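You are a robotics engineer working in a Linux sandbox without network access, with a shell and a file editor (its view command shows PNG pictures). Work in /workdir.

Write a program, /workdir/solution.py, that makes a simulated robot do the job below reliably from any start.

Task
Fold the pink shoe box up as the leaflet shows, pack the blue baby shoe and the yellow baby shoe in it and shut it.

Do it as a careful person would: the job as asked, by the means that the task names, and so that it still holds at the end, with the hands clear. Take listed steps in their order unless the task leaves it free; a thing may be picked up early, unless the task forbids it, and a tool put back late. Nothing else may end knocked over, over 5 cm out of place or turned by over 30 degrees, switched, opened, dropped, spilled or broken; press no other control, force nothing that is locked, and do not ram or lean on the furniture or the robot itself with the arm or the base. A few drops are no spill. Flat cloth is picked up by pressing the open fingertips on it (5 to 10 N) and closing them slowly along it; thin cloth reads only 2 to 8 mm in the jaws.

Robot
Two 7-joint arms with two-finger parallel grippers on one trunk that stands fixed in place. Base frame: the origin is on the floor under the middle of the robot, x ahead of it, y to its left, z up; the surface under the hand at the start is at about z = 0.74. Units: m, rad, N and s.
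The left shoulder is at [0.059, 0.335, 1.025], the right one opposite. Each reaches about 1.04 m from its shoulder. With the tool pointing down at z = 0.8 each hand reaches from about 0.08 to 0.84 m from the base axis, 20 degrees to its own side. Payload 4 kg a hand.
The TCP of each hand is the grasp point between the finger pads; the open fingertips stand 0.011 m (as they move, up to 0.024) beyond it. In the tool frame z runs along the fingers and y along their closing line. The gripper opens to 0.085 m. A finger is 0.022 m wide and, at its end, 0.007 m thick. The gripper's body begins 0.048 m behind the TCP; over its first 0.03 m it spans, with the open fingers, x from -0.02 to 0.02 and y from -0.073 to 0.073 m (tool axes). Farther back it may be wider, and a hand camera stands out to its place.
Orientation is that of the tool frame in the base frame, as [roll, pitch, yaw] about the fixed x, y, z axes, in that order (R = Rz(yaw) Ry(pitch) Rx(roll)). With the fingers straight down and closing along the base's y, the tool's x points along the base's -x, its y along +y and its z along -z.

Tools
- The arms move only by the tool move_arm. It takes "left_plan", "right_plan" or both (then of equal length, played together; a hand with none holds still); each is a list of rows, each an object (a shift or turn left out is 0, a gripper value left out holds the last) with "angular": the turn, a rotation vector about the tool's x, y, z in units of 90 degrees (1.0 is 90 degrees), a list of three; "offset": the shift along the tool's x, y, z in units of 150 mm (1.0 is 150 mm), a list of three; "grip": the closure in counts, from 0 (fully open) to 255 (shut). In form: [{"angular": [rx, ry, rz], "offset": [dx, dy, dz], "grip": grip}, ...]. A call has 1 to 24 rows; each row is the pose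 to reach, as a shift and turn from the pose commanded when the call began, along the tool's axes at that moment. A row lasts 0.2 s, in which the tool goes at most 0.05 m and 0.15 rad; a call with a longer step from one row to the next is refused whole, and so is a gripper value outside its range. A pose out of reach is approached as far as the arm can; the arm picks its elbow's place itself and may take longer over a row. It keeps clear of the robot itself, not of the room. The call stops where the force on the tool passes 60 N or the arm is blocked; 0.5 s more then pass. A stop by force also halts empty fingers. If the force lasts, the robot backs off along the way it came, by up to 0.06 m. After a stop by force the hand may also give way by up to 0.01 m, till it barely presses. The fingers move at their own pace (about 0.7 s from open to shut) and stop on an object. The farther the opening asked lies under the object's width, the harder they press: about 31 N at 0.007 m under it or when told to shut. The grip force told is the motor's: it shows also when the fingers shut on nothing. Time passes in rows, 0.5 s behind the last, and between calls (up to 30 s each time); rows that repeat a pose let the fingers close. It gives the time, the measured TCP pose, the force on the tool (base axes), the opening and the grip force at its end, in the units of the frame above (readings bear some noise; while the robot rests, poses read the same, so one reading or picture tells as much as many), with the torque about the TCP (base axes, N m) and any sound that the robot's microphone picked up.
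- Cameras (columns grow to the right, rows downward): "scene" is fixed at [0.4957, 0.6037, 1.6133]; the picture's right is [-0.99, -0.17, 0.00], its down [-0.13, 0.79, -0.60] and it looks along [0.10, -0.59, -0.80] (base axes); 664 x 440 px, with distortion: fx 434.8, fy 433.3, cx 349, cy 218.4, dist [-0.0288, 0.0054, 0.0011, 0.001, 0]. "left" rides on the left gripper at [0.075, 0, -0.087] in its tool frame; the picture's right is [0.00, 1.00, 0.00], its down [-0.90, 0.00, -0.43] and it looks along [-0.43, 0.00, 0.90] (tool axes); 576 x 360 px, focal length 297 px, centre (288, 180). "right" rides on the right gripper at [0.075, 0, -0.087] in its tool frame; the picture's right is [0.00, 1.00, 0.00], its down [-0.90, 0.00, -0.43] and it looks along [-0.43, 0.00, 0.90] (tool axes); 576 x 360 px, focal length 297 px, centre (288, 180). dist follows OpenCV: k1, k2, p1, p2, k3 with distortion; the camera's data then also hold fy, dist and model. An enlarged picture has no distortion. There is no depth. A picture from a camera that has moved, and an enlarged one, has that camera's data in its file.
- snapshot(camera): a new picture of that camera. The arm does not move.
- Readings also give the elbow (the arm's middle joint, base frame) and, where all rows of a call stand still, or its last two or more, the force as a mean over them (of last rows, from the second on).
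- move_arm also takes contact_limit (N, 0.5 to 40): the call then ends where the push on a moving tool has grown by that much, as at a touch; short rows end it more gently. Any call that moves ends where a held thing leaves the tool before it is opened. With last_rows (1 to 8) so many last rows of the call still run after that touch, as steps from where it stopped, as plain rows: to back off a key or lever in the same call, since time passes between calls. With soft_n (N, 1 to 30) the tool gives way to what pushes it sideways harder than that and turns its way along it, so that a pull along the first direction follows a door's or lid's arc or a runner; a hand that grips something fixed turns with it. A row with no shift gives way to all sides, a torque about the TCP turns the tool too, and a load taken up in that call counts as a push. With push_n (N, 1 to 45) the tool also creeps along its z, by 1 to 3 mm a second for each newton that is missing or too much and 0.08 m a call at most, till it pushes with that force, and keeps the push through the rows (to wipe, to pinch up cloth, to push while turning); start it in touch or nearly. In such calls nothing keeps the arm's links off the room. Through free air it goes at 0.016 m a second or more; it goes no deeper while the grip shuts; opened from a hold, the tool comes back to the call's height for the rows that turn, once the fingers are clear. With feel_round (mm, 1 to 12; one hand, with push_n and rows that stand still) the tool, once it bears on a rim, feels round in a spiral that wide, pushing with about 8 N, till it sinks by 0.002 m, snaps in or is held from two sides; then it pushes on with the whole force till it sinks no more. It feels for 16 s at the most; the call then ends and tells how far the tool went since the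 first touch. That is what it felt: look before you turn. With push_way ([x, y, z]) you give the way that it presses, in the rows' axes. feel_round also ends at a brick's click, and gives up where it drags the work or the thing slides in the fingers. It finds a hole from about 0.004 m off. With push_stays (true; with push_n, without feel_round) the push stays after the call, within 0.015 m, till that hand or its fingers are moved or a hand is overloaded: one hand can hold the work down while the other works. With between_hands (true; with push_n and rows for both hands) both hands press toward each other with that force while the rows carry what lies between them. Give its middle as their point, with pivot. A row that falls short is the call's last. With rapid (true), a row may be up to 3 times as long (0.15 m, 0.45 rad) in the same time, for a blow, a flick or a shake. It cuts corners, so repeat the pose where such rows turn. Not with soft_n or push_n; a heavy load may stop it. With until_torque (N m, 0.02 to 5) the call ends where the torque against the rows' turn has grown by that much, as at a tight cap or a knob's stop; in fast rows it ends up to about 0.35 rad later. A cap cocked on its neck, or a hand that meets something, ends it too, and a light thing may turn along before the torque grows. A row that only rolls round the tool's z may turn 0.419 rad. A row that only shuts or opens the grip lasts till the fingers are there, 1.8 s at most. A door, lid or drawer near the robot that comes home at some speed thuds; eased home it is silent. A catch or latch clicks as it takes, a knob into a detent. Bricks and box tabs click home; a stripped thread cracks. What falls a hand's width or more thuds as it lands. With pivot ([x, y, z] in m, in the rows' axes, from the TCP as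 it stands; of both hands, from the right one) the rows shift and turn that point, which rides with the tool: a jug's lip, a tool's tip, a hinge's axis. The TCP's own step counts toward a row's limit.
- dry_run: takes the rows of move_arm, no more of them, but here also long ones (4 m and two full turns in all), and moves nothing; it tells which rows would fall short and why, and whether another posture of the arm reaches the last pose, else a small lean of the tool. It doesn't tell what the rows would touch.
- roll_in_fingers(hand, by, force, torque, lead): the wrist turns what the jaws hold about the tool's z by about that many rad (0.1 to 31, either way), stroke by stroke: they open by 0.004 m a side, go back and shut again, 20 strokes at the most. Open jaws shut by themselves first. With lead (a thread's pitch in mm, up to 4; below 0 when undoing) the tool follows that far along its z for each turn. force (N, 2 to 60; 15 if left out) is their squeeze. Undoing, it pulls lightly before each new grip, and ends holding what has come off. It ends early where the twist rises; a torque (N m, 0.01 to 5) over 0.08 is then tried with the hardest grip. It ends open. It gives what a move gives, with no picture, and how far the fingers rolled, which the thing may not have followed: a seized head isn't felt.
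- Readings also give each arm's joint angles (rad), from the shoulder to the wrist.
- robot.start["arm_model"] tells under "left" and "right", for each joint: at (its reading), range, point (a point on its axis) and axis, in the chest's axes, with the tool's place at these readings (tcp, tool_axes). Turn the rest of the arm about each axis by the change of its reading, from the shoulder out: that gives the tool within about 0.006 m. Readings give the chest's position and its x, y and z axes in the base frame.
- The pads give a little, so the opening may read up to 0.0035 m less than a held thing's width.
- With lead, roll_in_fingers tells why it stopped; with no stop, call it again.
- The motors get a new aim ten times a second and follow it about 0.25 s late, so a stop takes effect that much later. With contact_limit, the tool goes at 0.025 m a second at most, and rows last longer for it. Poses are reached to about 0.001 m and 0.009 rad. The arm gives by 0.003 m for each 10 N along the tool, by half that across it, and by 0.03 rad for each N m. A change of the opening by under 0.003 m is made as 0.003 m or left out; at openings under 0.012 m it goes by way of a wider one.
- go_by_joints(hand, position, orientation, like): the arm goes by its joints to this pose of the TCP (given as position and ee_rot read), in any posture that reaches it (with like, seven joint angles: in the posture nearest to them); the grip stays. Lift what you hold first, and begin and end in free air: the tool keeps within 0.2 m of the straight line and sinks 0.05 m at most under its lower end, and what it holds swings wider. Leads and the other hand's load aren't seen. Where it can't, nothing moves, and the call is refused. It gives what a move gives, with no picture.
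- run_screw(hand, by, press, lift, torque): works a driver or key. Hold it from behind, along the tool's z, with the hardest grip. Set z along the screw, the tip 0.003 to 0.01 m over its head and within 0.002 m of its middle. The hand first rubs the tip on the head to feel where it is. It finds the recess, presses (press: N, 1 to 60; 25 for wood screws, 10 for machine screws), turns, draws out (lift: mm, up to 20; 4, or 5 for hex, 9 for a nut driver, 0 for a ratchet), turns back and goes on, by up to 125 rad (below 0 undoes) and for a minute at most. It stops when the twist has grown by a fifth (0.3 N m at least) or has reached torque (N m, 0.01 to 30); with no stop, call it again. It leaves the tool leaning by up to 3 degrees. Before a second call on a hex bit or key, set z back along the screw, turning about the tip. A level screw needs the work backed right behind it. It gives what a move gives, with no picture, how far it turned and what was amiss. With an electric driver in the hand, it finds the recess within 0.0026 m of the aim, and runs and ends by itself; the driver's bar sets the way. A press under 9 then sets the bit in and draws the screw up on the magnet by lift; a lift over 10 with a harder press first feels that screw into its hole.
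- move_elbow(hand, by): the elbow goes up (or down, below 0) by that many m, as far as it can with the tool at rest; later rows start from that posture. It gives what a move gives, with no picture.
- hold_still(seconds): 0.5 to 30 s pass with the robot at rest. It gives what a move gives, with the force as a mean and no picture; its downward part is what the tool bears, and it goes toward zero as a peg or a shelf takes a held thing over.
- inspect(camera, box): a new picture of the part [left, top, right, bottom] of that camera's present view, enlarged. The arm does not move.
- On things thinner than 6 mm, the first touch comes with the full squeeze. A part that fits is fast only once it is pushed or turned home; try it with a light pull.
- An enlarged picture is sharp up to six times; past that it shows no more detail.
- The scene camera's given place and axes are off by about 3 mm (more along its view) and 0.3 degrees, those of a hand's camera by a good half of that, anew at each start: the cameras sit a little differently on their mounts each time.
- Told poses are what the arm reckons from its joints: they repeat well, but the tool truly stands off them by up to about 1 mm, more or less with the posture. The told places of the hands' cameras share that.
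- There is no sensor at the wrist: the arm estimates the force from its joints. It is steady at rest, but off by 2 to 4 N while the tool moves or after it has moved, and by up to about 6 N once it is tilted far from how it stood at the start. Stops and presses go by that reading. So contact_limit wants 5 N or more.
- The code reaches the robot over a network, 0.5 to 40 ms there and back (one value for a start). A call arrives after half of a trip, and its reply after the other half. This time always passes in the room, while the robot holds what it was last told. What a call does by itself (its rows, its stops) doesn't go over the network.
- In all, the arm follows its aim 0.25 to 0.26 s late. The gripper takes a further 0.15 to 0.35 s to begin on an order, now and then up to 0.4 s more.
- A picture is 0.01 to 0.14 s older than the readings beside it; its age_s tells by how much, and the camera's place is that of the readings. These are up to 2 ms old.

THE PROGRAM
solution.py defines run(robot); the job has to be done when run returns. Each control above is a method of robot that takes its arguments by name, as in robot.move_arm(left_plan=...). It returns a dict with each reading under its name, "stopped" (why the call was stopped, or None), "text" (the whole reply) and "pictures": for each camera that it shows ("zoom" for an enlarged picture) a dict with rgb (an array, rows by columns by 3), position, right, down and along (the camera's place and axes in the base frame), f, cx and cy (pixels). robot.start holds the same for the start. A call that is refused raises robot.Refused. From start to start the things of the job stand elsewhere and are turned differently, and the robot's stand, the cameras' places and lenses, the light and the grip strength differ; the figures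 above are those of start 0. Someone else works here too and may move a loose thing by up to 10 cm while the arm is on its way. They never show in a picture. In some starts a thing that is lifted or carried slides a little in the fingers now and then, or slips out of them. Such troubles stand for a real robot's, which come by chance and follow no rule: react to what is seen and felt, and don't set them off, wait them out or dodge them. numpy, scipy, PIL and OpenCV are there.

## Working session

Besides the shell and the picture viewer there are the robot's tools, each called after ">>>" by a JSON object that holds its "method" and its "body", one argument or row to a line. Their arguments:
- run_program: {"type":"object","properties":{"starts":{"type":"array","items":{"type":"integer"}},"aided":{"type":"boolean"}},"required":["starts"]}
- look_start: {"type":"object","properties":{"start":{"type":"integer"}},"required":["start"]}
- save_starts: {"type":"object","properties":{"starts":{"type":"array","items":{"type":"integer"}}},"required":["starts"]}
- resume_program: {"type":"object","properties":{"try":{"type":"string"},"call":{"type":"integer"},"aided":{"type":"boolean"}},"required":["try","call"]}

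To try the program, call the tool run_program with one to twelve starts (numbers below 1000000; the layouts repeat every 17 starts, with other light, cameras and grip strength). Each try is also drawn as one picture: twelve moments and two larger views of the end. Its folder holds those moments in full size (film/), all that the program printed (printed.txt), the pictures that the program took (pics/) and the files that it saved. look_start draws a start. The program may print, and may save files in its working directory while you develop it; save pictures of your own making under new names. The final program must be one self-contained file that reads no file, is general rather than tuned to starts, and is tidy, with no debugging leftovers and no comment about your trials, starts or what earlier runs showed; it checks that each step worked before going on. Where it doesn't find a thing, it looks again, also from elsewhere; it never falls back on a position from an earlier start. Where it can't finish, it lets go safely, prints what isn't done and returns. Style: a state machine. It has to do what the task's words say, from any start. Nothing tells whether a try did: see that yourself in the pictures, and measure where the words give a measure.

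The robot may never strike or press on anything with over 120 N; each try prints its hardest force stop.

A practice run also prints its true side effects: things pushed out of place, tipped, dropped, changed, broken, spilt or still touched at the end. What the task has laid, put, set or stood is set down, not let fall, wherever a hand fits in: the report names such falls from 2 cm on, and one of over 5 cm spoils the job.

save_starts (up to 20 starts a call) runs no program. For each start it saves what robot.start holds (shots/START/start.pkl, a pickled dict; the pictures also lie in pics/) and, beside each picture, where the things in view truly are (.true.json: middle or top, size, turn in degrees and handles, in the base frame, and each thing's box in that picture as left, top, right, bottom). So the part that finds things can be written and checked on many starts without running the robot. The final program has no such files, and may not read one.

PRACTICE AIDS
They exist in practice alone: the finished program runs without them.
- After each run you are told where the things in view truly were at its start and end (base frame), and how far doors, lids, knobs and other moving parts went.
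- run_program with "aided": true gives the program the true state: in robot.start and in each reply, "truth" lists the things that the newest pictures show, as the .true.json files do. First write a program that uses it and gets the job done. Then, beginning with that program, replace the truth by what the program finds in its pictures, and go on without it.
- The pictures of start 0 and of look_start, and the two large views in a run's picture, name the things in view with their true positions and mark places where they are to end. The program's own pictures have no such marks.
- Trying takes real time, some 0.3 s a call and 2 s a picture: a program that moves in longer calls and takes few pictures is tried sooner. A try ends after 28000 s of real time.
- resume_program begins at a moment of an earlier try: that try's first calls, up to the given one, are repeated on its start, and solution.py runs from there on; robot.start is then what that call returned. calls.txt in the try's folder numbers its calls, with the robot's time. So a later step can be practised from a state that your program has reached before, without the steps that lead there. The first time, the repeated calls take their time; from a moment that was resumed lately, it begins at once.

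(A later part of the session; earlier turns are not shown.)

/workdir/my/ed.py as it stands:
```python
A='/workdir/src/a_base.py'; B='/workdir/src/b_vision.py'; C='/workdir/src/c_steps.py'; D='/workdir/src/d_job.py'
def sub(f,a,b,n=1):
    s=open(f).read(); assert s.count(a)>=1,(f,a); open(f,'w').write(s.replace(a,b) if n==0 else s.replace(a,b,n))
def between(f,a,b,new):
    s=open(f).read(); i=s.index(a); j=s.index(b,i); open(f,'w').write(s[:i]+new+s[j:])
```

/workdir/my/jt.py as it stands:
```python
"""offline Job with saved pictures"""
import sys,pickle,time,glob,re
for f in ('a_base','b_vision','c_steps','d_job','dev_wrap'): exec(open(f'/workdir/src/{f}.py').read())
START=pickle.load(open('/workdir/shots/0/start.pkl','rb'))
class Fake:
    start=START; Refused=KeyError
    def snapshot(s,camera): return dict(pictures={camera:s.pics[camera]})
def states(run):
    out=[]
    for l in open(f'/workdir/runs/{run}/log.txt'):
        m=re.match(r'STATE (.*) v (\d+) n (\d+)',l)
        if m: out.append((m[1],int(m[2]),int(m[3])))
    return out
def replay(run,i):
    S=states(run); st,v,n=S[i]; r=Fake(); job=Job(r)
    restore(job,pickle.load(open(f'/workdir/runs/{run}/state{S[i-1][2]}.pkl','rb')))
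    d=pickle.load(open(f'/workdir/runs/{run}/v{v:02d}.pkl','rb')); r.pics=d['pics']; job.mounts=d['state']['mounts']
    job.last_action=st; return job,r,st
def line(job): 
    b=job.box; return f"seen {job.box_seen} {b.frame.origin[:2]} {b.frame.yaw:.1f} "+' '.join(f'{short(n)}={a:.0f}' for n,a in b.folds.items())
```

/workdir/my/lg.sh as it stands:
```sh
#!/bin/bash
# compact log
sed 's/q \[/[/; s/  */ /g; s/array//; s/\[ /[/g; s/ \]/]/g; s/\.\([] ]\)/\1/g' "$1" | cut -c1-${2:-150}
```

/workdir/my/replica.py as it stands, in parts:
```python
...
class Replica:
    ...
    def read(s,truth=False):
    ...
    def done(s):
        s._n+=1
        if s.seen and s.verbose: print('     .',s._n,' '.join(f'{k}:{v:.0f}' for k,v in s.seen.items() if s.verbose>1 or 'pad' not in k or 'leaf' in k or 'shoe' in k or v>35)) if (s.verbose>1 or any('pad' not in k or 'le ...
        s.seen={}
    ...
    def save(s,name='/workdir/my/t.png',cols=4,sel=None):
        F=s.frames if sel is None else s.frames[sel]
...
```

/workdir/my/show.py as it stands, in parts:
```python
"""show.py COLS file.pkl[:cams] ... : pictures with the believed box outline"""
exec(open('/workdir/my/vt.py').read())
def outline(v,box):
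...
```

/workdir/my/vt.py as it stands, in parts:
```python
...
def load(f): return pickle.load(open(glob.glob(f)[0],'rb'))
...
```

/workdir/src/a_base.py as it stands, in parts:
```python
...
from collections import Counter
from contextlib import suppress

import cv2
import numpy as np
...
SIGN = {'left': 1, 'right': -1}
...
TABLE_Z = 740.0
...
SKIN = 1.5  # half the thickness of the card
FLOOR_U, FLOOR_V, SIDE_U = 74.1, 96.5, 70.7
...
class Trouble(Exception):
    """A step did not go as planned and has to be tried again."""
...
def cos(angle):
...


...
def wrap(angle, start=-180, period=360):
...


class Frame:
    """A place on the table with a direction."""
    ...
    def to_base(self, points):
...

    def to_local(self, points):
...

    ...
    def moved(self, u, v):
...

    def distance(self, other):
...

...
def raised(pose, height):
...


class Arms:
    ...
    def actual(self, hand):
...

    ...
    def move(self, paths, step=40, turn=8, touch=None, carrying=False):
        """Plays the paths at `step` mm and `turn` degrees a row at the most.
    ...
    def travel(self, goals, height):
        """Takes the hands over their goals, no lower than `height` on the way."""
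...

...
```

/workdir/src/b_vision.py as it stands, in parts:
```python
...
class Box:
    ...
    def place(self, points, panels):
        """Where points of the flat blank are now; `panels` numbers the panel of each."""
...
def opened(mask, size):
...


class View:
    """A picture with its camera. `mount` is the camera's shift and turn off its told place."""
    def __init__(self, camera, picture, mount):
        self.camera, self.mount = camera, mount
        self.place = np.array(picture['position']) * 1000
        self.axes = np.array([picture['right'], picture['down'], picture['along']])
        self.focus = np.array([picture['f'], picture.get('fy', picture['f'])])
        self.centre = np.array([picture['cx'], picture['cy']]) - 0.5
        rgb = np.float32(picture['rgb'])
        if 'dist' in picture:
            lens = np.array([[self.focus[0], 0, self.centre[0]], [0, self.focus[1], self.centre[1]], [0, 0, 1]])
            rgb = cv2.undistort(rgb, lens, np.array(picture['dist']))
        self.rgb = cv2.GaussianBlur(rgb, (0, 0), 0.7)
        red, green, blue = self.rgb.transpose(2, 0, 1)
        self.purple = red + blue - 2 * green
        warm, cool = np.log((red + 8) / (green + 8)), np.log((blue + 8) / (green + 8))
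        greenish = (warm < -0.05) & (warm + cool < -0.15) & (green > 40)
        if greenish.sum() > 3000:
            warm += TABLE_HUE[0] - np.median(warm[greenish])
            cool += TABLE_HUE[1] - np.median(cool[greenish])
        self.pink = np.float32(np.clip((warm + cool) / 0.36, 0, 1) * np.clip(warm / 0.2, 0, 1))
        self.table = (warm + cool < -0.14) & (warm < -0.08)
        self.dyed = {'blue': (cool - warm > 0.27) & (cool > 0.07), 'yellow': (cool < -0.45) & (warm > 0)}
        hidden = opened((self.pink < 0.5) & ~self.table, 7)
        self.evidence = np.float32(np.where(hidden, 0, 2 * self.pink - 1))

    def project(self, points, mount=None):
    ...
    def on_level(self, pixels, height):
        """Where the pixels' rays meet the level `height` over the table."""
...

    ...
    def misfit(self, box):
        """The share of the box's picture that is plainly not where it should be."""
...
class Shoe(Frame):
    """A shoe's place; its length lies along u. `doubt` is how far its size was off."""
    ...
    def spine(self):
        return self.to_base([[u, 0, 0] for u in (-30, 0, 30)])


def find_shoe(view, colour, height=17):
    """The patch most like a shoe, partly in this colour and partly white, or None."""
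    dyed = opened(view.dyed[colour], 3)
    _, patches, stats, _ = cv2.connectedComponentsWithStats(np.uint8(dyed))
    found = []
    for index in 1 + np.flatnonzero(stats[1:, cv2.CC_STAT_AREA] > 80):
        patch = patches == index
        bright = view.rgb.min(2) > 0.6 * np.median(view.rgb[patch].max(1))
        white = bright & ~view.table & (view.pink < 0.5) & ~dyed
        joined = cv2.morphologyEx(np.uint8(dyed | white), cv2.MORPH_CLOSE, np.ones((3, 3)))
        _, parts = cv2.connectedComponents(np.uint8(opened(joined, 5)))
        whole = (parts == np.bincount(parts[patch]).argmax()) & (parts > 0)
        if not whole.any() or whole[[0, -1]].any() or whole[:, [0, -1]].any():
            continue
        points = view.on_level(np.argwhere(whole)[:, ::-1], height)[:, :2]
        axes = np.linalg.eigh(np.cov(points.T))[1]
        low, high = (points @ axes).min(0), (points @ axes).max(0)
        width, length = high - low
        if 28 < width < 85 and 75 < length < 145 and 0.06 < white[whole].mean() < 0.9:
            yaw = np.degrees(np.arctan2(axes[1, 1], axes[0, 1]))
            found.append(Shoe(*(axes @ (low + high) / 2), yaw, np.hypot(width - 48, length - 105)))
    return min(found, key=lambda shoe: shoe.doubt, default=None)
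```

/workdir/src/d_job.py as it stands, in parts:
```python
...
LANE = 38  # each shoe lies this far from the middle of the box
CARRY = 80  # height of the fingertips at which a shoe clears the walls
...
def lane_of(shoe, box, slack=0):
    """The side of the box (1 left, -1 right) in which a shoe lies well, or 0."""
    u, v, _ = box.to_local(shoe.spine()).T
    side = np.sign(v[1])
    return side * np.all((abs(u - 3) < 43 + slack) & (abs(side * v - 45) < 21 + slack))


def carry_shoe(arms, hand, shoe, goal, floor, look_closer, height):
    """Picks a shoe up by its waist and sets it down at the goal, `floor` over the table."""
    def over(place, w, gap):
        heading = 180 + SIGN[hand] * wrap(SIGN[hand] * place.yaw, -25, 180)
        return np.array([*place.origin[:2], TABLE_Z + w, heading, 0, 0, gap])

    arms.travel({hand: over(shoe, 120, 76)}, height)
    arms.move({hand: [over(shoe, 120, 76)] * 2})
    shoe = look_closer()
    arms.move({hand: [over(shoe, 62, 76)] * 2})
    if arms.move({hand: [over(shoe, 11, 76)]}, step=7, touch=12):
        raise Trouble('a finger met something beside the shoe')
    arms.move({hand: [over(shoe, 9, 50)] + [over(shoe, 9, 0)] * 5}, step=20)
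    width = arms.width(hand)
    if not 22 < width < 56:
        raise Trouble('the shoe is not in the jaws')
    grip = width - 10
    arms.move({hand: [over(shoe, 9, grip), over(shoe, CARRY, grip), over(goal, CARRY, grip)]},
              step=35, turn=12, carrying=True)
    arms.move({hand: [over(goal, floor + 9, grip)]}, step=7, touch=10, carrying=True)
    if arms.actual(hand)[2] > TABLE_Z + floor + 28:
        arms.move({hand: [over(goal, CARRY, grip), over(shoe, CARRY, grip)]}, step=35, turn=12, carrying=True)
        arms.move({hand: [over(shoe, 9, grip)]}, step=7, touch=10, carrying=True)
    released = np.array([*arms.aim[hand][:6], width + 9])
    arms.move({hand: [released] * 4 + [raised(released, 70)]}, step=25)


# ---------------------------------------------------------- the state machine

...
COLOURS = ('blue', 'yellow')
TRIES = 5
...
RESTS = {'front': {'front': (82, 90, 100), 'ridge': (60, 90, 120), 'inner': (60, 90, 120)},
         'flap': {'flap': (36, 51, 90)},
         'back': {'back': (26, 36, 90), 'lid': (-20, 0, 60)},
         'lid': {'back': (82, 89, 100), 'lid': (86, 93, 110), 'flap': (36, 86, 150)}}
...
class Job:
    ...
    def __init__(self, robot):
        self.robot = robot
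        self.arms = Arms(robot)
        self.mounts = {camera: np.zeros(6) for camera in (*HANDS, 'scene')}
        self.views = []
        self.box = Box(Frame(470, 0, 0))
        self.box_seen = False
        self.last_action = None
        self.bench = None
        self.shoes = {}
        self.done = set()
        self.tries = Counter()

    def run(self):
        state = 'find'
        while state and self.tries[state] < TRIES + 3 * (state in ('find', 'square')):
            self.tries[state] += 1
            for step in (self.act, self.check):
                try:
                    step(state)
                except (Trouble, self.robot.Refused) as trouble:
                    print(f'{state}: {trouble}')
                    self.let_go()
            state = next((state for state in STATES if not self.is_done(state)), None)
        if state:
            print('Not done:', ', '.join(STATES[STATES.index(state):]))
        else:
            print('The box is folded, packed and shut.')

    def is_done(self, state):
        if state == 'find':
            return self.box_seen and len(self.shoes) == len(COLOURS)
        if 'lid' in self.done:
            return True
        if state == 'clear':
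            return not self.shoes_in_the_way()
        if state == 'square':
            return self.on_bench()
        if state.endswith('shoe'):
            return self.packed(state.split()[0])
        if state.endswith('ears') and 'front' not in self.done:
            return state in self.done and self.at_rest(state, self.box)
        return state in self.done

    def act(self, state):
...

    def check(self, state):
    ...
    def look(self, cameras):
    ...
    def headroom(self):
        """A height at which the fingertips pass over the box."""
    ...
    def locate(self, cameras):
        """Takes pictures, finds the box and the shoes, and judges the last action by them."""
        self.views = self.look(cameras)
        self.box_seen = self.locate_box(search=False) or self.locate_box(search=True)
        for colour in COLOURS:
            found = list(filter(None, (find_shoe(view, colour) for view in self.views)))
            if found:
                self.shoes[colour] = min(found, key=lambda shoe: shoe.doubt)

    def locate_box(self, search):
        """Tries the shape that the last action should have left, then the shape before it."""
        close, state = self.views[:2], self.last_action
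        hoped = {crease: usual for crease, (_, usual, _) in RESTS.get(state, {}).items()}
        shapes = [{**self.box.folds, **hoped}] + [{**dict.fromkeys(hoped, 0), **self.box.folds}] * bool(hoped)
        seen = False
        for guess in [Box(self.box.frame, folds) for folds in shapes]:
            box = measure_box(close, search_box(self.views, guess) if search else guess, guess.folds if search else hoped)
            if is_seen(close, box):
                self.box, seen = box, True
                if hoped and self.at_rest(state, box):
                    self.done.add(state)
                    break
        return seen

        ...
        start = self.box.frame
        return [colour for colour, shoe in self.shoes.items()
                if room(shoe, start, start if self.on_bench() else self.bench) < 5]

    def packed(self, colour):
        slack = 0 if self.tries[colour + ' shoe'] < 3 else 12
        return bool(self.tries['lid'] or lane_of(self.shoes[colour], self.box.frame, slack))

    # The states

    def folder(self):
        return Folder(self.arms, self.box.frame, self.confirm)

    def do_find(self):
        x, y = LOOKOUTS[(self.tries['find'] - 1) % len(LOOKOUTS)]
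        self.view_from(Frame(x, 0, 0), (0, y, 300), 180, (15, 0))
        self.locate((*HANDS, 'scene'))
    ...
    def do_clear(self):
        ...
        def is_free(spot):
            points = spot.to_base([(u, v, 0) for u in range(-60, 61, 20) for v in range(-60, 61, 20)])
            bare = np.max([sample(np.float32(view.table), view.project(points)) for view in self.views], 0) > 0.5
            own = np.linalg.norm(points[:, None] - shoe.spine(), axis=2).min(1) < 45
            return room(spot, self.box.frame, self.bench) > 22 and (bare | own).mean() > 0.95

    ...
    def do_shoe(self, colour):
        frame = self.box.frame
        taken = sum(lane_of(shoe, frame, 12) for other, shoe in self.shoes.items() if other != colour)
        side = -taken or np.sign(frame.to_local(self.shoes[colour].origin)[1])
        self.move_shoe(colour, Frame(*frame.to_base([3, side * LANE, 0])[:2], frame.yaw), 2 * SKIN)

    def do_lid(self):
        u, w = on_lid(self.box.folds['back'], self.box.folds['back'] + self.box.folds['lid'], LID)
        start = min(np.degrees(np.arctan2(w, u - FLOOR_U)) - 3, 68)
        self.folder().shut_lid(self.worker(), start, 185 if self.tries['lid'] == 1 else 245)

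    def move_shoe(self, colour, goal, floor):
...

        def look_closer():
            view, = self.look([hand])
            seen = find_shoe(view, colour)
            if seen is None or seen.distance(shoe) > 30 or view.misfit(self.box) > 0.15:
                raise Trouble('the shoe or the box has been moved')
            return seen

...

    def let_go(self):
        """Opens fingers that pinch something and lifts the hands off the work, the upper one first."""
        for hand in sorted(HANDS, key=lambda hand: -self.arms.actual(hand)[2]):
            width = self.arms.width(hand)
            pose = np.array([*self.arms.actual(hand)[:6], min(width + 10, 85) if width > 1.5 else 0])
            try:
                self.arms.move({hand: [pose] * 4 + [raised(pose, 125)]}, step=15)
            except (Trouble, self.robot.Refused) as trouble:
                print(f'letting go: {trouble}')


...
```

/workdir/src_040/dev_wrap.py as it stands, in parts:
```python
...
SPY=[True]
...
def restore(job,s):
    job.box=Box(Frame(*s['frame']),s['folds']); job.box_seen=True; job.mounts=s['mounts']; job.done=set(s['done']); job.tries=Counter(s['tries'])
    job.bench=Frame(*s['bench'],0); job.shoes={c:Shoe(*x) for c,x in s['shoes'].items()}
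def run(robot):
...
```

View /tmp/v.png

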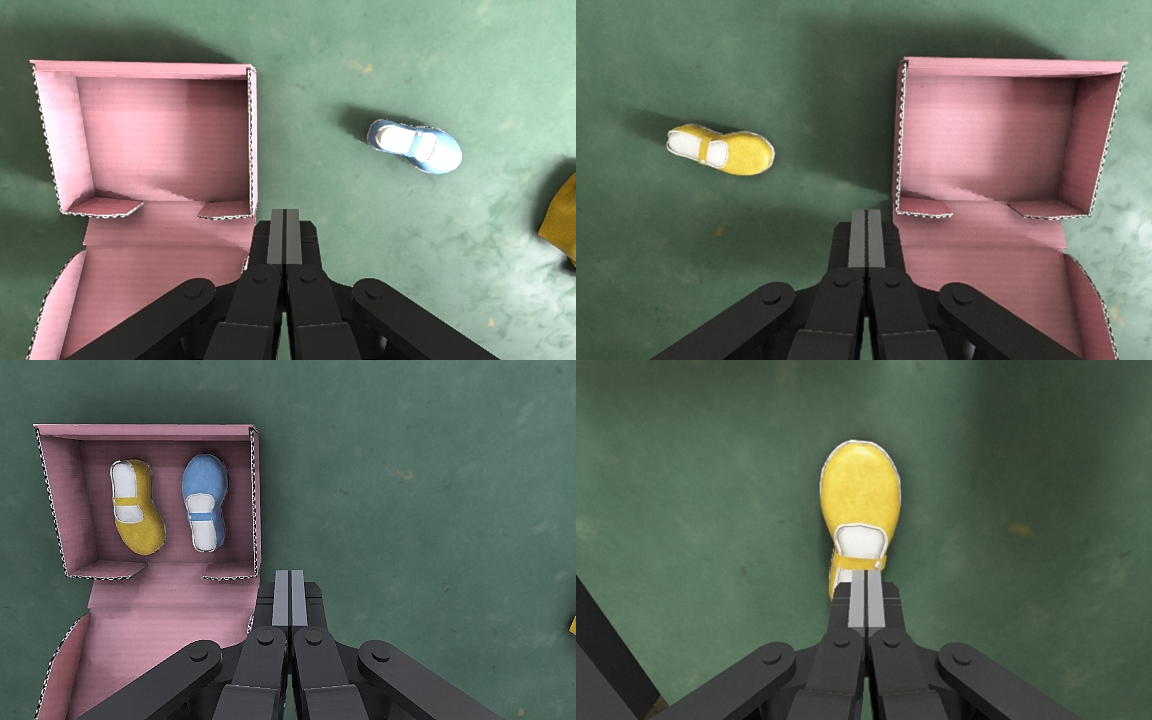

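```bash
cd /workdir; python3 - <<'E'
import sys; sys.path.insert(0,'/workdir/my')
from ed import *
between(D,'def carry_shoe(','# ---------------------------------------------------------- the state machine','''def within_walls(u, v):
    return (abs(u - 2) < 67) & (abs(v) < 95)


def find_grip(shoe, box, others):
    """A grip that keeps the fingers off the walls and the other shoe: its place along the shoe, gap and height."""
    for (gap, w, reach), along in product(GRIPS, (0, -15, 15, -28, 28)):
        hand = shoe.to_base([(along + x, y, 0) for x in (-14, 14) for y in np.linspace(-reach, reach, 7)])
        pads = shoe.to_base([(along + x, y * (gap / 2 + 7), 0) for x in (-11, 11) for y in (-1, 1)])
        u, v, _ = box.to_local(hand).T
        if ((within_walls(u, v).all() or np.all((u < -76) | (abs(v) > 98)))
                and all(other.distance_to(pads).min() > 24 for other in others)):
            return along, gap, w
    return None


class Carrier:
    """The motions of one hand that work on a shoe."""

    def __init__(self, arms, hand):
        self.arms = arms
        self.hand = hand

    def facing(self, place):
        """The place, turned end for end if the wrist reaches it better so."""
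        sign = SIGN[self.hand]
        return Frame(*place.origin[:2], sign * wrap(sign * place.yaw, -25, 180))

    def over(self, place, w, gap):
        return np.array([*place.origin[:2], TABLE_Z + w, 180 + self.facing(place).yaw, 0, 0, gap])

    def go(self, *stops, **options):
        return self.arms.move({self.hand: [self.over(*stop) for stop in stops]}, **options)

    def height(self):
        return self.arms.actual(self.hand)[2] - TABLE_Z

    def hover(self, shoe, headroom):
        self.arms.travel({self.hand: self.over(shoe, 120, 76)}, headroom)
        self.go((shoe, 120, 76), (shoe, 120, 76))

    def carry(self, shoe, goal, floor, along, gap, w):
        """Picks a shoe up and sets it down at the goal, `floor` over the table."""
        along *= np.sign(cos(self.facing(shoe).yaw - shoe.yaw))
        start, goal = self.facing(shoe).moved(along, 0), self.facing(goal).moved(along, 0)
        self.go((start, CARRY, gap), (start, CARRY, gap))
        if self.go((start, w + 2, gap), step=7, touch=12):
            raise Trouble('a finger met something beside the shoe')
        self.go((start, w, 50), *[(start, w, 0)] * 5, step=20)
        width = self.arms.width(self.hand)
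        if not 22 < width < 56:
            raise Trouble('the shoe is not in the jaws')
        grip, clear = width - 10, CARRY + w - 9
        self.go((start, w, grip), (start, clear, grip), (goal, clear, grip), step=35, turn=12, carrying=True)
        self.go((goal, floor + w - 1, grip), step=7, touch=10, carrying=True)
        blocked = self.height() > floor + w + 19
        if blocked:
            self.go((goal, clear, grip), (start, clear, grip), step=35, turn=12, carrying=True)
            self.go((start, w, grip), step=7, touch=10, carrying=True)
        released = np.array([*self.arms.aim[self.hand][:6], width + 9])
        self.arms.move({self.hand: [released] * 4 + [raised(released, 70)]}, step=25)
        if blocked:
            raise Trouble('something is in the way of the shoe')

    def drag(self, start, goal):
        """Bears lightly on a shoe with shut fingers and draws it toward the goal."""
        self.go(*[(start, CARRY + 10, 0)] * 4)
        if self.go((start, 12, 0), step=7, touch=6):
            w = self.height() - 2
            self.go((start, w, 0), (goal, min(w, 27), 0), step=6)
        self.arms.move({self.hand: [raised(self.arms.aim[self.hand], 70)]}, step=25)


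''')
sub(D,'''SWEPT = ''','''GRIPS = ((76, 9, 72), (60, 15, 47))  # gap, height of the fingertips, and the room needed to either side
SWEPT = ''')
between(D,'''        def look_closer():''','''    def let_go''','''        carrier = Carrier(self.arms, hand)
        carrier.hover(shoe, self.headroom())
        view, = self.look([hand])
        seen = find_shoe(view, colour)
        if seen is None or seen.distance(shoe) > 30 or view.misfit(self.box) > 0.15:
            raise Trouble('the shoe or the box has been moved')
        grip = find_grip(seen, self.box.frame, self.shoes.values())
        if grip:
            carrier.carry(seen, goal, floor, *grip)
        else:
            carrier.drag(*way_out(seen, self.box.frame, goal))
            raise Trouble('the shoe had to be drawn clear first')

''')
sub(D,'''class Carrier:''','''def way_out(shoe, box, lane):
    """From where to where a shoe is dragged that lies too near a wall to be gripped."""
    u, v, _ = box.to_local(shoe.origin)
    if abs(v) < FLOOR_V and u > -FLOOR_U:
        way = (max(u, -48), np.clip(v, -78, 78)), box.to_local(lane.origin)[:2]
    else:
        way = (u, np.sign(v) * max(abs(v), 115)), (u, np.sign(v) * 185)
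    return [Frame(*box.moved(*place).origin[:2], shoe.yaw) for place in way]


class Carrier:''')
sub(D,'''            own = np.linalg.norm(points[:, None] - shoe.spine(), axis=2).min(1) < 45
''','''            own = shoe.distance_to(points) < 45
''')
sub(B,'''        return self.to_base([[u, 0, 0] for u in (-30, 0, 30)])
''','''        return self.to_base([[u, 0, 0] for u in range(-30, 31, 10)])

    def distance_to(self, points):
        return np.linalg.norm(points[:, None] - self.spine(), axis=2).min(1)
''')
sub(D,'''    side = np.sign(v[1])''','''    side = np.sign(v.mean())''')
sub(A,'''from contextlib import suppress
''','''from contextlib import suppress
from itertools import product
''')
sub(D,'''        slack = 0 if self.tries[colour + ' shoe'] < 3 else 12
        return bool(self.tries['lid'] or lane_of(self.shoes[colour], self.box.frame, slack))
''','''        """A shoe that has slipped into the box is picked up again; after many tries a fair place will do."""
        state, shoe = colour + ' shoe', self.shoes[colour]
        if self.tries[state] >= TRIES:
            return bool(lane_of(shoe, self.box.frame, 12))
        return state in self.done and bool(lane_of(shoe, self.box.frame))
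''')
sub(D,'''            return self.packed(state.split()[0])''','''            return bool(self.tries['lid']) or self.packed(state.split()[0])''')
sub(D,'''        self.move_shoe(colour, Frame(*frame.to_base([3, side * LANE, 0])[:2], frame.yaw), 2 * SKIN)
''','''        self.done.discard(colour + ' shoe')
        self.move_shoe(colour, frame.moved(3, side * LANE), 2 * SKIN)
        self.done.add(colour + ' shoe')
''')
sub(D,"TRIES + 3 * (state in ('find', 'square'))","TRIES + 3 * (state not in RESTS)")
E
sed -n '/def move_shoe/,/def let_go/p' src/d_job.py
cat > src/x4.py <<'E'

def drop(job,colour,u,v,yaw,speed=35):
    """carries a shoe toward the box and lets it fall at u, v"""
    arms=job.arms; shoe=job.shoes.pop(colour); f=job.box.frame
    hand='left' if shoe.origin[1]>f.origin[1] else 'right'; c=Carrier(arms,hand)
    c.hover(shoe,195); view,=job.look([hand]); s=find_shoe(view,colour)
    c.go((s,62,76),(s,9,76),(s,9,76)); c.go(*[(s,9,0)]*5)
    g=Frame(*f.moved(u,v).origin[:2],f.yaw+yaw)
    c.go((s,80,30),(g,80,30),(g,80,30),step=35,turn=12); c.go(*[(g,80,70)]*5)
    tell(job,colour,'dropped')
    job.check(colour+' shoe')
def tell(job,colour,what):
    T={}
    for cam in ('scene','left','right'): T.update({x['name']:x for x in job.robot.snapshot(camera=cam)['truth']})
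    s=T.get(colour+' baby shoe'); f=job.box.frame
    with open('fine.txt','a') as o: print(job.robot._n,what,colour,s and (f.to_local(np.array(s['centre'])*1000),round(wrap(s['yaw']-f.yaw,-90,180)),'tilt',s.get('tilt')),file=o)
def watch(job):
    SPY[0]=False; mv=job.move_shoe
    def move_shoe(colour,*a):
        try: mv(colour,*a); what='ok'
        except Trouble as t: what=str(t)[:40]; raise
        finally: tell(job,colour,what)
    job.move_shoe=move_shoe
def survey(job,drops):
    watch(job); job.do_lid=lambda: 1/0
    job.check('square')
    for colour,*where in drops:
        if colour not in job.shoes or abs(job.box.frame.to_local(job.shoes[colour].origin)[1])<96:
            job.move_shoe(colour,job.box.frame.moved(20,230*(1 if colour=='blue' else -1)),0); job.check('square')
        drop(job,colour,*where)
        st=colour+' shoe'; job.done.discard(st); job.tries[st]=0
        for k in range(5):
            if colour not in job.shoes: 
                job.tries['find']+=1; job.act('find')
                if colour not in job.shoes: tell(job,colour,'LOST'); return
            if job.is_done(st): break
            job.tries[st]+=1
            try: job.act(st)
            except Trouble as t: job.let_go()
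            job.check(st)
        else: return
E
cat > /tmp/g.py <<'E'
def go(job): survey(job,[('yellow',10,-124,0),('yellow',10,-68,0),('yellow',10,-105,60),('yellow',0,-103,10),('yellow',0,-88,30)])
E
cd src; cat x4.py /tmp/g.py > /tmp/x.py; ./res.sh 056_start59 70 /tmp/x.py
```

```text
    def move_shoe(self, colour, goal, floor):
        shoe = self.shoes.pop(colour)
        hand = 'left' if shoe.origin[1] + goal.origin[1] > 2 * self.box.frame.origin[1] else 'right'

        carrier = Carrier(self.arms, hand)
        carrier.hover(shoe, self.headroom())
        view, = self.look([hand])
        seen = find_shoe(view, colour)
        if seen is None or seen.distance(shoe) > 30 or view.misfit(self.box) > 0.15:
            raise Trouble('the shoe or the box has been moved')
        grip = find_grip(seen, self.box.frame, self.shoes.values())
        if grip:
            carrier.carry(seen, goal, floor, *grip)
        else:
            carrier.drag(*way_out(seen, self.box.frame, goal))
            raise Trouble('the shoe had to be drawn clear first')

    def let_go(self):
```

>>> {"method": "resume_program", "body": {
  "try": "056_start59",
  "call": 214,
  "aided": true
}}

```text
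start 59: the program ran to its end; ended at 593 s after 255 calls; force stops 0; side effects: baby shoe r was dropped, not set down; yellow baby shoe was let fall 6 cm into its place; picture: runs/058_start59/film.png
truly, at the start (base frame, m): pink shoe box middle [0.397, -0.03, 0.741], turned -109.0 degrees; blue baby shoe middle [0.396, 0.256, 0.755], turned 73.0 degrees; pink shoe box inside top [0.399, -0.031, 0.743], turned -109.0 degrees; yellow baby shoe middle [0.401, -0.305, 0.755], turned 74.0 degrees; pink shoe box right lid wing middle [0.548, -0.203, 0.741], turned to 0.0 degrees (shut 90.0, open 0.0); pink shoe box right back ear middle [0.45, -0.18, 0.741], turned to 0.0 degrees (shut 90.0, open 0.0); pink shoe box left side middle [0.438, 0.086, 0.741], turned to 0.0 degrees (shut 90.0, open 0.0); pink shoe box right side middle [0.356, -0.147, 0.741], turned to 0.0 degrees (shut 90.0, open 0.0); pink shoe box lid middle [0.582, -0.096, 0.741], turned to 0.0 degrees (shut 90.0, open 0.0); pink shoe box back wall middle [0.492, -0.064, 0.741], turned to -0.0 degrees (shut 90.0, open 0.0); pink shoe box left back ear middle [0.532, 0.052, 0.741], turned to 0.0 degrees (shut 90.0, open 0.0); pink shoe box left front ear middle [0.344, 0.119, 0.741], turned to -0.0 degrees (shut 90.0, open 0.0); pink shoe box lid flap middle [0.668, -0.126, 0.741], turned to 0.0 degrees (shut 90.0, open 0.0); pink shoe box left lid wing middle [0.623, 0.009, 0.741], turned to 0.0 degrees (shut 90.0, open 0.0); pink shoe box right front ear middle [0.262, -0.113, 0.741], turned to -0.0 degrees (shut 90.0, open 0.0); duster middle [0.514, 0.505, 0.759], its own corners [[0.583, 0.55, 0.741], [0.562, 0.476, 0.758], [0.424, 0.454, 0.741], [0.427, 0.537, 0.751]],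 24% lying open
truly, at the end (base frame, m): pink shoe box middle [0.39, 0.019, 0.741], turned -91.0 degrees; blue baby shoe middle [0.396, 0.256, 0.755], turned 73.0 degrees; pink shoe box inside top [0.391, 0.019, 0.743], turned -91.0 degrees; yellow baby shoe middle [0.438, -0.141, 0.754], turned 18.0 degrees; pink shoe box right lid wing middle [0.552, -0.075, 0.831], turned to 93.6 degrees (shut 90.0, open 0.0); pink shoe box left side middle [0.392, 0.116, 0.768], turned to 89.2 degrees (shut 90.0, open 0.0); pink shoe box right side middle [0.388, -0.078, 0.768], turned to 89.2 degrees (shut 90.0, open 0.0); pink shoe box left lid wing middle [0.556, 0.106, 0.831], turned to 94.2 degrees (shut 90.0, open 0.0); pink shoe box right back ear middle [0.462, -0.05, 0.768], turned to 84.8 degrees (shut 90.0, open 0.0); pink shoe box left back ear middle [0.465, 0.085, 0.768], turned to 84.8 degrees (shut 90.0, open 0.0); pink shoe box wall top middle [0.319, 0.02, 0.795], turned to 89.9 degrees (shut 90.0, open 0.0); pink shoe box inner wall middle [0.323, 0.02, 0.768], turned to 89.3 degrees (shut 90.0, open 0.0); pink shoe box lid middle [0.563, 0.015, 0.812], turned to -0.1 degrees (shut 90.0, open 0.0); pink shoe box front wall middle [0.315, 0.02, 0.768], turned to 89.5 degrees (shut 90.0, open 0.0); pink shoe box back wall middle [0.486, 0.017, 0.757], turned to 35.6 degrees (shut 90.0, open 0.0); pink shoe box lid flap middle [0.621, 0.014, 0.874], turned to 50.2 degrees (shut 90.0, open 0.0)
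truly, parts that move: pink shoe box right lid wing turns from 90 (shut) to 0 (open) degrees: 0 at the start, 0 to 93.7 on the way, 93.6 at the end; pink shoe box right back ear turns from 90 (shut) to 0 (open) degrees: 0 at the start, 0 to 89 on the way, 84.8 at the end; pink shoe box left side turns from 90 (shut) to 0 (open) degrees: 0 at the start, 0 to 89.2 on the way, 89.2 at the end; pink shoe box right side turns from 90 (shut) to 0 (open) degrees: 0 at the start, 0 to 89.2 on the way, 89.2 at the end; pink shoe box lid turns from 90 (shut) to 0 (open) degrees: 0 at the start, -0.4 to 2.9 on the way, -0.1 at the end; pink shoe box back wall turns from 90 (shut) to 0 (open) degrees: -0 at the start, -0.1 to 82 on the way, 35.6 at the end; pink shoe box left back ear turns from 90 (shut) to 0 (open) degrees: 0 at the start, 0 to 89 on the way, 84.8 at the end; pink shoe box left front ear turns from 90 (shut) to 0 (open) degrees: -0 at the start, -0 to -0 on the way, -0 at the end
```

```bash
cd /workdir; my/lg.sh runs/058_start59/fine.txt 200; grep STATE runs/058_start59/log.txt | my/lg.sh /dev/stdin 200 | sed 's/ t .*\] [-0-9.]* / /; s/mis.*//' | cut -c1-100
```

```text
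14 dropped yellow (([-0.1, -126.1, 15]), -4, 'tilt', 0)
28 the shoe had to be drawn clear first yellow (([0.7, -180.9, 15]), 2, 'tilt', 0)
46 ok yellow (([-0.6, -40.3, 18]), -1, 'tilt', 0)
62 ok yellow (([14 , -232.9, 15]), -2, 'tilt', 0)
76 dropped yellow (([-1.3, -70.2, 18]), -3, 'tilt', 0)
90 the shoe had to be drawn clear first yellow (([-0.7, -43.1, 18]), 0, 'tilt', 0)
106 the shoe had to be drawn clear first yellow (([-1.2, -42.1, 18]), -1, 'tilt', 0)
122 the shoe had to be drawn clear first yellow (([-0.6, -39 , 18]), -4, 'tilt', 0)
140 ok yellow (([-3.2, -40.5, 18]), -2, 'tilt', 0)
156 ok yellow (([13.1, -231.4, 15]), -3, 'tilt', 0)
170 dropped yellow (([50.8, -156 , 14]), 19, 'tilt', 170)
185 the shoe or the box has been moved yellow (([49 , -158.5, 14]), 19, 'tilt', 170)
201 the shoe or the box has been moved yellow (([50.4, -157.5, 14]), 19, 'tilt', 170)
217 the shoe or the box has been moved yellow (([49.7, -158 , 14]), 19, 'tilt', 170)
233 the shoe or the box has been moved yellow (([49.8, -157.9, 14]), 19, 'tilt', 170)
250 the shoe or the box has been moved yellow (([48.8, -158.3, 14]), 19, 'tilt', 170)
STATE square v 1 n 4 LS=90 LFE=90 LBE=86 RS=89 RFE=90 RBE=85 front=90 ridge=88 inner=88 LW=96 RW=92 
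STATE yellow shoe v 3 n 18 b[-1 272 71] y[2 -127 -2] 
STATE yellow shoe v 5 n 34 b[-1 271 71] y[4 -180 3] 
STATE yellow shoe v 7 n 50 b[-1 272 71] y[4 -38 4] 
STATE square v 9 n 66 b[-2 271 70] y[18 -231 -2] 
STATE yellow shoe v 11 n 80 b[-2 272 70] y[3 -68 3] 
STATE yellow shoe v 13 n 96 LS=88 RS=81 b[1 254 70] y[3 -61 5] 
STATE yellow shoe v 15 n 112 LS=86 RS=83 b[3 244 70] y[3 -51 4] 
STATE yellow shoe v 17 n 128 LS=89 RS=81 b[0 236 70] y[4 -44 2] 
STATE yellow shoe v 19 n 144 LS=87 RS=84 LW=96 b[0 239 69] y[1 -37 2] 
STATE square v 21 n 160 b[1 238 70] y[18 -230 -3] 
STATE yellow shoe v 23 n 175 b[0 239 70] 
STATE yellow shoe v 26 n 191 LS=90 LBE=86 RS=89 front=90 RW=93 b[-3 236 71] 
STATE yellow shoe v 29 n 207 b[-2 235 70] 
STATE yellow shoe v 32 n 223 b[-3 236 70] 
STATE yellow shoe v 35 n 239 b[-4 236 71] 
STATE yellow shoe v 38 n 256 b[-3 236 71] 
```

```bash
cd /workdir; python3 - <<'E'
import pickle,sys
from PIL import Image
import numpy as np
a=pickle.load(open('/workdir/runs/058_start59/v23.pkl','rb'))['pics']; b=pickle.load(open('/workdir/runs/058_start59/v25.pkl','rb'))['pics']
Image.fromarray(np.hstack([a['right']['rgb'],b['right']['rgb']]).astype(np.uint8)).save('/tmp/v.png')
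E
```

```text
(no output)
```

View /tmp/v.png

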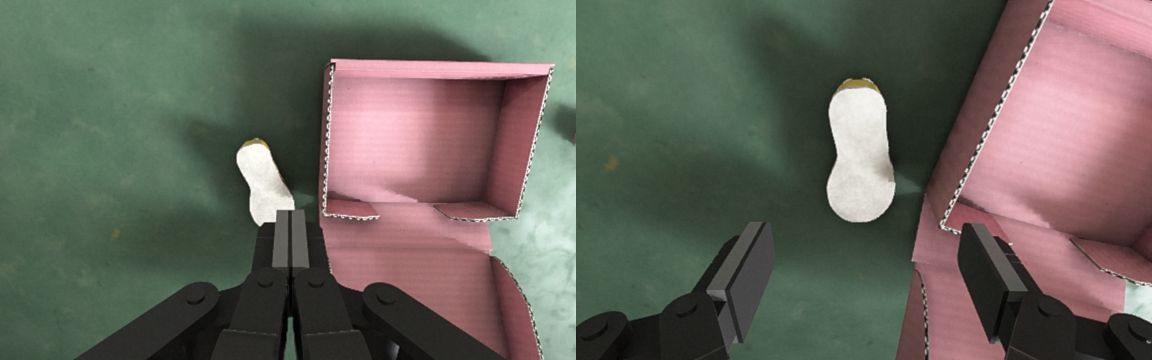

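```bash
cd /workdir; python3 - <<'E'
import sys; sys.path.insert(0,'/workdir/my')
from ed import *
s=open(B).read(); i=s.index('def find_shoe(')
s=s[:i]+'''def measure_shoe(view, patch, height):
    """The shoe that a patch of the picture would be, as a list; empty if it is cut off or of the wrong size."""
    if not patch.any() or patch[[0, -1]].any() or patch[:, [0, -1]].any():
        return []
    points = view.on_level(np.argwhere(patch)[:, ::-1], height)[:, :2]
    axes = np.linalg.eigh(np.cov(points.T))[1]
    low, high = (points @ axes).min(0), (points @ axes).max(0)
    width, length = high - low
    yaw = np.degrees(np.arctan2(axes[1, 1], axes[0, 1]))
    shoe = Shoe(*(axes @ (low + high) / 2), yaw, np.hypot(width - 48, length - 105))
    return [shoe] if 28 < width < 85 and 75 < length < 145 else []


def patches_of(mask, least):
    _, labels, stats, _ = cv2.connectedComponentsWithStats(np.uint8(mask))
    return [labels == index for index in 1 + np.flatnonzero(stats[1:, cv2.CC_STAT_AREA] > least)]


def find_shoes(view, colour):
    """The patches like a shoe, partly in this colour and partly white."""
    dyed = opened(view.dyed[colour], 3)
    found = []
    for patch in patches_of(dyed, 80):
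        white = view.plain & ~dyed & (view.rgb.min(2) > 0.6 * np.median(view.rgb[patch].max(1)))
        joined = cv2.morphologyEx(np.uint8(dyed | white), cv2.MORPH_CLOSE, np.ones((3, 3)))
        _, parts = cv2.connectedComponents(np.uint8(opened(joined, 5)))
        whole = (parts == np.bincount(parts[patch]).argmax()) & (parts > 0)
        if 0.06 * whole.sum() < white[whole].sum() < 0.9 * whole.sum():
            found += measure_shoe(view, whole, 17)
    return found


def find_soles(view):
    """The white patches like the sole of a shoe that has tumbled over."""
    white = view.plain & ~view.dyed['blue'] & ~view.dyed['yellow']
    found = []
    for level in range(80, 210, 25):
        for patch in patches_of(opened(white & (view.rgb.min(2) > level), 7), 600):
            around = (cv2.dilate(np.uint8(patch), np.ones((17, 17))) > cv2.dilate(np.uint8(patch), np.ones((9, 9))))
            if view.plain[around].mean() < 0.4:
                found += [shoe for shoe in measure_shoe(view, patch, 24) if shoe.doubt < 14]
    return found


def likeliest(shoes):
    return min(shoes, key=lambda shoe: shoe.doubt, default=None)
'''
open(B,'w').write(s)
sub(B,'''        hidden = opened((self.pink < 0.5) & ~self.table, 7)
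        self.evidence = np.float32(np.where(hidden, 0, 2 * self.pink - 1))
''','''        self.plain = (self.pink < 0.5) & ~self.table
        self.evidence = np.float32(np.where(opened(self.plain, 7), 0, 2 * self.pink - 1))
''')
E
cat > my/sole.py <<'E'
exec(open('/workdir/my/jt.py').read())
n=0
for f in sys.argv[1:]:
    d=pickle.load(open(f,'rb')); s=d['state']; fr=Frame(*s['frame'])
    for c,p in d['pics'].items():
        v=View(c,p,s['mounts'][c]); n+=1
        x=likeliest(find_soles(v))
        if x: print(f.split('/')[-2:],c,fr.to_local(x.origin)[:2],round(wrap(x.yaw-fr.yaw,-90,180)),round(x.doubt,1),{k:fr.to_local([*q[:2],740])[:2].round() for k,q in s['shoes'].items()})
print(n,'views')
E
python3 my/sole.py runs/058_start59/v2[3-6].pkl; python3 my/sole.py runs/053_start*/v*.pkl runs/044*/v0*.pkl runs/040*/v0*.pkl | cut -c1-160 | tail -20
```

```text
['058_start59', 'v23.pkl'] right [  50.2 -156.7] 17 12.9 {'blue': array([  1., 238.])}
['058_start59', 'v24.pkl'] right [  55.2 -152.3] 12 3.2 {'blue': array([ -0., 239.])}
['058_start59', 'v24.pkl'] scene [  49.5 -148.8] 8 3.4 {'blue': array([ -0., 239.])}
['058_start59', 'v25.pkl'] right [  53.3 -157.3] 18 4.0 {'blue': array([ -1., 238.])}
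['058_start59', 'v26.pkl'] right [  49.3 -158.8] 18 10.8 {'blue': array([ -1., 238.])}
8 views
['053_start59', 'v14.pkl'] right [-169.2   35.7] -84 8.7 {'blue': array([  7., 272.]), 'yellow': array([  16., -285.])}
['044_start52', 'v01.pkl'] right [-86.3 117.8] 63 9.1 {}
779 views
```

```bash
cd /workdir; python3 - <<'E'
import sys; sys.path.insert(0,'/workdir/my')
from ed import *
between(D,'''        for colour in COLOURS:
            found = list(filter''','''    def locate_box''','''        for colour in COLOURS:
            shoe = self.locate_shoe(self.views, colour)
            if shoe:
                self.shoes[colour] = shoe

    def locate_shoe(self, views, colour):
        found = [shoe for view in views for shoe in find_shoes(view, colour)]
        if not found and colour in self.carried:
            found = [sole for view in views for sole in find_soles(view)
                     if all(sole.distance(other) > 20 for other in self.other_shoes(colour))]
        return min(found, key=lambda shoe: shoe.doubt, default=None)

    def other_shoes(self, colour):
        return [shoe for name, shoe in self.shoes.items() if name != colour]

''')
sub(B,'''

def likeliest(shoes):
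    return min(shoes, key=lambda shoe: shoe.doubt, default=None)
''','')
sub(D,'''        self.shoes = {}
''','''        self.shoes = {}
        self.carried = set()
''')
between(D,'''    def packed(self''','''    # The states''','''    def packed(self, colour):
        shoe, slack = self.shoes[colour], 0 if self.tries[colour + ' shoe'] < 4 else 12
        apart = all(other.distance_to(shoe.spine()).min() > 30 for other in self.other_shoes(colour))
        return bool(lane_of(shoe, self.box.frame, slack)) and apart

''')
between(D,'''        taken = sum(''','''    def do_lid''','''        taken = sum(lane_of(shoe, frame, 12) for shoe in self.other_shoes(colour))
        side = -taken or np.sign(frame.to_local(self.shoes[colour].origin)[1])
        self.move_shoe(colour, frame.moved(3, side * LANE), 2 * SKIN)

''')
between(D,'''    def move_shoe(''','''    def let_go''','''    def move_shoe(self, colour, goal, floor):
        shoe, frame = self.shoes.pop(colour), self.box.frame
        hand = 'left' if shoe.origin[1] + goal.origin[1] > 2 * frame.origin[1] else 'right'
        carrier = Carrier(self.arms, hand)
        carrier.hover(shoe, self.headroom())
        views = self.look([hand])
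        seen = self.locate_shoe(views, colour)
        if seen is None or seen.distance(shoe) > 30 or views[0].misfit(self.box) > 0.15:
            raise Trouble('the shoe or the box has been moved')
        self.carried.add(colour)
        grip = find_grip(seen, frame, self.other_shoes(colour))
        if grip:
            carrier.carry(seen, goal, floor, *grip)
        else:
            carrier.drag(*way_out(seen, frame, goal))

''')
sub(D,"(goal, min(w, 27), 0)","(goal, min(w, 31), 0)")
sub('/workdir/src/x4.py',"s=find_shoe(view,colour)","job.carried.add(colour); s=job.locate_shoe([view],colour)")
sub('/workdir/src/dev_wrap.py',"job.bench=Frame(*s['bench'],0);","job.carried=set(COLOURS); job.bench=Frame(*s['bench'],0);")
E
sed -i 's/^exec(open(.\/workdir\/my\/jt.py.).read())$/&\nlikeliest=lambda s:min(s,key=lambda x:x.doubt,default=None)/' my/sole.py
cat > /tmp/g.py <<'E'
def go(job): survey(job,[('yellow',10,-105,60),('yellow',0,-103,10),('yellow',0,-88,30),('yellow',20,-118,85),('blue',0,80,70),('blue',0,92,0),('blue',30,112,-30)])
E
cd src; cat x4.py /tmp/g.py > /tmp/x.py; ./res.sh 056_start59 70 /tmp/x.py
```

```text
(no output)
```

>>> {"method": "resume_program", "body": {
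  "try": "056_start59",
  "call": 214,
  "aided": true
}}

```text
start 59: the program ran to its end; ended at 627 s after 262 calls; force stops 0; side effects: none; picture: runs/059_start59/film.png
truly, at the start (base frame, m): pink shoe box middle [0.397, -0.03, 0.741], turned -109.0 degrees; blue baby shoe middle [0.396, 0.256, 0.755], turned 73.0 degrees; pink shoe box inside top [0.399, -0.031, 0.743], turned -109.0 degrees; yellow baby shoe middle [0.401, -0.305, 0.755], turned 74.0 degrees; pink shoe box right lid wing middle [0.548, -0.203, 0.741], turned to 0.0 degrees (shut 90.0, open 0.0); pink shoe box right back ear middle [0.45, -0.18, 0.741], turned to 0.0 degrees (shut 90.0, open 0.0); pink shoe box left side middle [0.438, 0.086, 0.741], turned to 0.0 degrees (shut 90.0, open 0.0); pink shoe box right side middle [0.356, -0.147, 0.741], turned to 0.0 degrees (shut 90.0, open 0.0); pink shoe box lid middle [0.582, -0.096, 0.741], turned to 0.0 degrees (shut 90.0, open 0.0); pink shoe box back wall middle [0.492, -0.064, 0.741], turned to -0.0 degrees (shut 90.0, open 0.0); pink shoe box left back ear middle [0.532, 0.052, 0.741], turned to 0.0 degrees (shut 90.0, open 0.0); pink shoe box left front ear middle [0.344, 0.119, 0.741], turned to -0.0 degrees (shut 90.0, open 0.0); pink shoe box lid flap middle [0.668, -0.126, 0.741], turned to 0.0 degrees (shut 90.0, open 0.0); pink shoe box left lid wing middle [0.623, 0.009, 0.741], turned to 0.0 degrees (shut 90.0, open 0.0); pink shoe box right front ear middle [0.262, -0.113, 0.741], turned to -0.0 degrees (shut 90.0, open 0.0); duster middle [0.514, 0.505, 0.759], its own corners [[0.583, 0.55, 0.741], [0.562, 0.476, 0.758], [0.424, 0.454, 0.741], [0.427, 0.537, 0.751]], 24% lying open
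truly, at the end (base frame, m): pink shoe box middle [0.387, -0.017, 0.741], turned -92.0 degrees; blue baby shoe middle [0.396, 0.256, 0.755], turned 73.0 degrees; pink shoe box inside top [0.389, -0.017, 0.743], turned -92.0 degrees; yellow baby shoe middle [0.406, -0.14, 0.785], turned 86.0 degrees; pink shoe box right lid wing middle [0.549, -0.113, 0.831], turned to 93.6 degrees (shut 90.0, open 0.0); pink shoe box left side middle [0.391, 0.08, 0.768], turned to 89.2 degrees (shut 90.0, open 0.0); pink shoe box right side middle [0.384, -0.114, 0.768], turned to 89.2 degrees (shut 90.0, open 0.0); pink shoe box left lid wing middle [0.555, 0.068, 0.831], turned to 94.2 degrees (shut 90.0, open 0.0); pink shoe box right back ear middle [0.458, -0.087, 0.768], turned to 84.8 degrees (shut 90.0, open 0.0); pink shoe box left back ear middle [0.463, 0.048, 0.768], turned to 84.8 degrees (shut 90.0, open 0.0); pink shoe box wall top middle [0.316, -0.015, 0.795], turned to 89.9 degrees (shut 90.0, open 0.0); pink shoe box inner wall middle [0.32, -0.015, 0.768], turned to 89.3 degrees (shut 90.0, open 0.0); pink shoe box front wall middle [0.313, -0.015, 0.768], turned to 89.5 degrees (shut 90.0, open 0.0); pink shoe box lid middle [0.561, -0.023, 0.812], turned to -0.1 degrees (shut 90.0, open 0.0); pink shoe box back wall middle [0.483, -0.02, 0.757], turned to 35.5 degrees (shut 90.0, open 0.0); pink shoe box lid flap middle [0.618, -0.025, 0.874], turned to 50.2 degrees (shut 90.0, open 0.0)
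truly, parts that move: pink shoe box right lid wing turns from 90 (shut) to 0 (open) degrees: 0 at the start, 0 to 93.6 on the way, 93.6 at the end; pink shoe box right back ear turns from 90 (shut) to 0 (open) degrees: 0 at the start, 0 to 84.9 on the way, 84.8 at the end; pink shoe box left side turns from 90 (shut) to 0 (open) degrees: 0 at the start, 0 to 89.2 on the way, 89.2 at the end; pink shoe box right side turns from 90 (shut) to 0 (open) degrees: 0 at the start, 0 to 89.2 on the way, 89.2 at the end; pink shoe box lid turns from 90 (shut) to 0 (open) degrees: 0 at the start, -0.1 to 0.2 on the way, -0.1 at the end; pink shoe box back wall turns from 90 (shut) to 0 (open) degrees: -0 at the start, -0 to 36.3 on the way, 35.5 at the end; pink shoe box left back ear turns from 90 (shut) to 0 (open) degrees: 0 at the start, 0 to 84.9 on the way, 84.8 at the end; pink shoe box left front ear turns from 90 (shut) to 0 (open) degrees: -0 at the start, -0 to 89.6 on the way, 89.6 at the end
```

```bash
cd /workdir; my/lg.sh runs/059_start59/fine.txt 200; grep STATE runs/059_start59/log.txt | my/lg.sh /dev/stdin 200 | sed 's/ t .*\] [-0-9.]* / /; s/mis.*//' | cut -c1-100
```

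```text
14 dropped yellow (([49.4, -160.2, 14]), 19, 'tilt', 170)
31 ok yellow (([-0.9, -39.1, 17]), 0, 'tilt', 170)
47 ok yellow (([15.5, -231.6, 14]), 0, 'tilt', 170)
61 dropped yellow (([8.7, -130 , 20]), 24, 'tilt', 95)
75 ok yellow (([-2., -145., 15]), 14, 'tilt', 0)
91 ok yellow (([3 , -36.4, 18]), 1, 'tilt', 0)
107 ok yellow (([13.8, -230.9, 15]), 0, 'tilt', 0)
121 dropped yellow (([-15.7, -60.3, 24]), 21, 'tilt', 95)
136 ok yellow (([-15 , -50.7, 21]), 18, 'tilt', 144)
152 ok yellow (([-6.3, -27.7, 17]), -9, 'tilt', 170)
168 ok yellow (([-4.1, -36.5, 17]), 3, 'tilt', 170)
184 ok yellow (([11 , -229.9, 14]), 2, 'tilt', 170)
198 dropped yellow (([21.3, -121.5, 45]), 88, 'tilt', 135)
209 the shoe or the box has been moved yellow (([21.3, -121.5, 45]), 88, 'tilt', 135)
221 the shoe or the box has been moved yellow (([21 , -121.2, 45]), 88, 'tilt', 135)
233 the shoe or the box has been moved yellow (([21 , -121.5, 45]), 88, 'tilt', 135)
245 the shoe or the box has been moved yellow (([20.9, -121.3, 45]), 88, 'tilt', 135)
257 the shoe or the box has been moved yellow (([21.3, -121.3, 45]), 88, 'tilt', 135)
STATE square v 1 n 4 LS=90 LFE=90 LBE=86 RS=89 RFE=90 RBE=84 front=91 ridge=88 inner=88 LW=96 RW=92 
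STATE yellow shoe v 3 n 19 b[-1 272 71] y[50 -161 18] 
STATE yellow shoe v 5 n 35 b[-1 272 72] y[4 -36 -5] 
STATE square v 7 n 51 b[-2 272 71] y[21 -233 3] 
STATE yellow shoe v 9 n 65 b[-1 272 71] y[13 -132 20] 
STATE yellow shoe v 11 n 79 b[-2 272 70] y[3 -146 16] 
STATE yellow shoe v 13 n 95 b[-2 272 71] y[6 -36 2] 
STATE square v 15 n 111 b[-2 272 71] y[18 -230 2] 
STATE yellow shoe v 17 n 126 b[-1 272 71] y[-15 -69 45] 
STATE yellow shoe v 19 n 140 b[-2 271 71] y[-13 -53 22] 
STATE yellow shoe v 21 n 156 b[-4 270 71] y[-1 -26 -6] 
STATE yellow shoe v 23 n 172 b[-4 270 72] y[-2 -34 4] 
STATE square v 25 n 188 b[-5 271 71] y[14 -231 -4] 
STATE yellow shoe v 27 n 203 b[-6 271 71] y[12 -132 -26] 
STATE yellow shoe v 29 n 215 b[-6 271 71] y[6 -129 -20] 
STATE yellow shoe v 31 n 227 b[-5 270 71] y[32 -121 69] 
STATE yellow shoe v 33 n 239 b[-5 271 71] y[6 -129 -20] 
STATE yellow shoe v 35 n 251 b[-6 271 71] y[7 -128 -20] 
STATE yellow shoe v 37 n 263 b[-5 272 71] y[12 -132 -26] 
```

```bash
cd /workdir; python3 - <<'E'
import pickle,sys
from PIL import Image
import numpy as np
L=lambda k:pickle.load(open(f'/workdir/runs/059_start59/v{k}.pkl','rb'))['pics']
Image.fromarray(np.vstack([np.hstack([L(27)['right']['rgb'],L(27)['left']['rgb']]),np.hstack([L(28)['right']['rgb'],L(32)['right']['rgb']])]).astype(np.uint8)).save('/tmp/v.png')
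E
```

```text
(no output)
```

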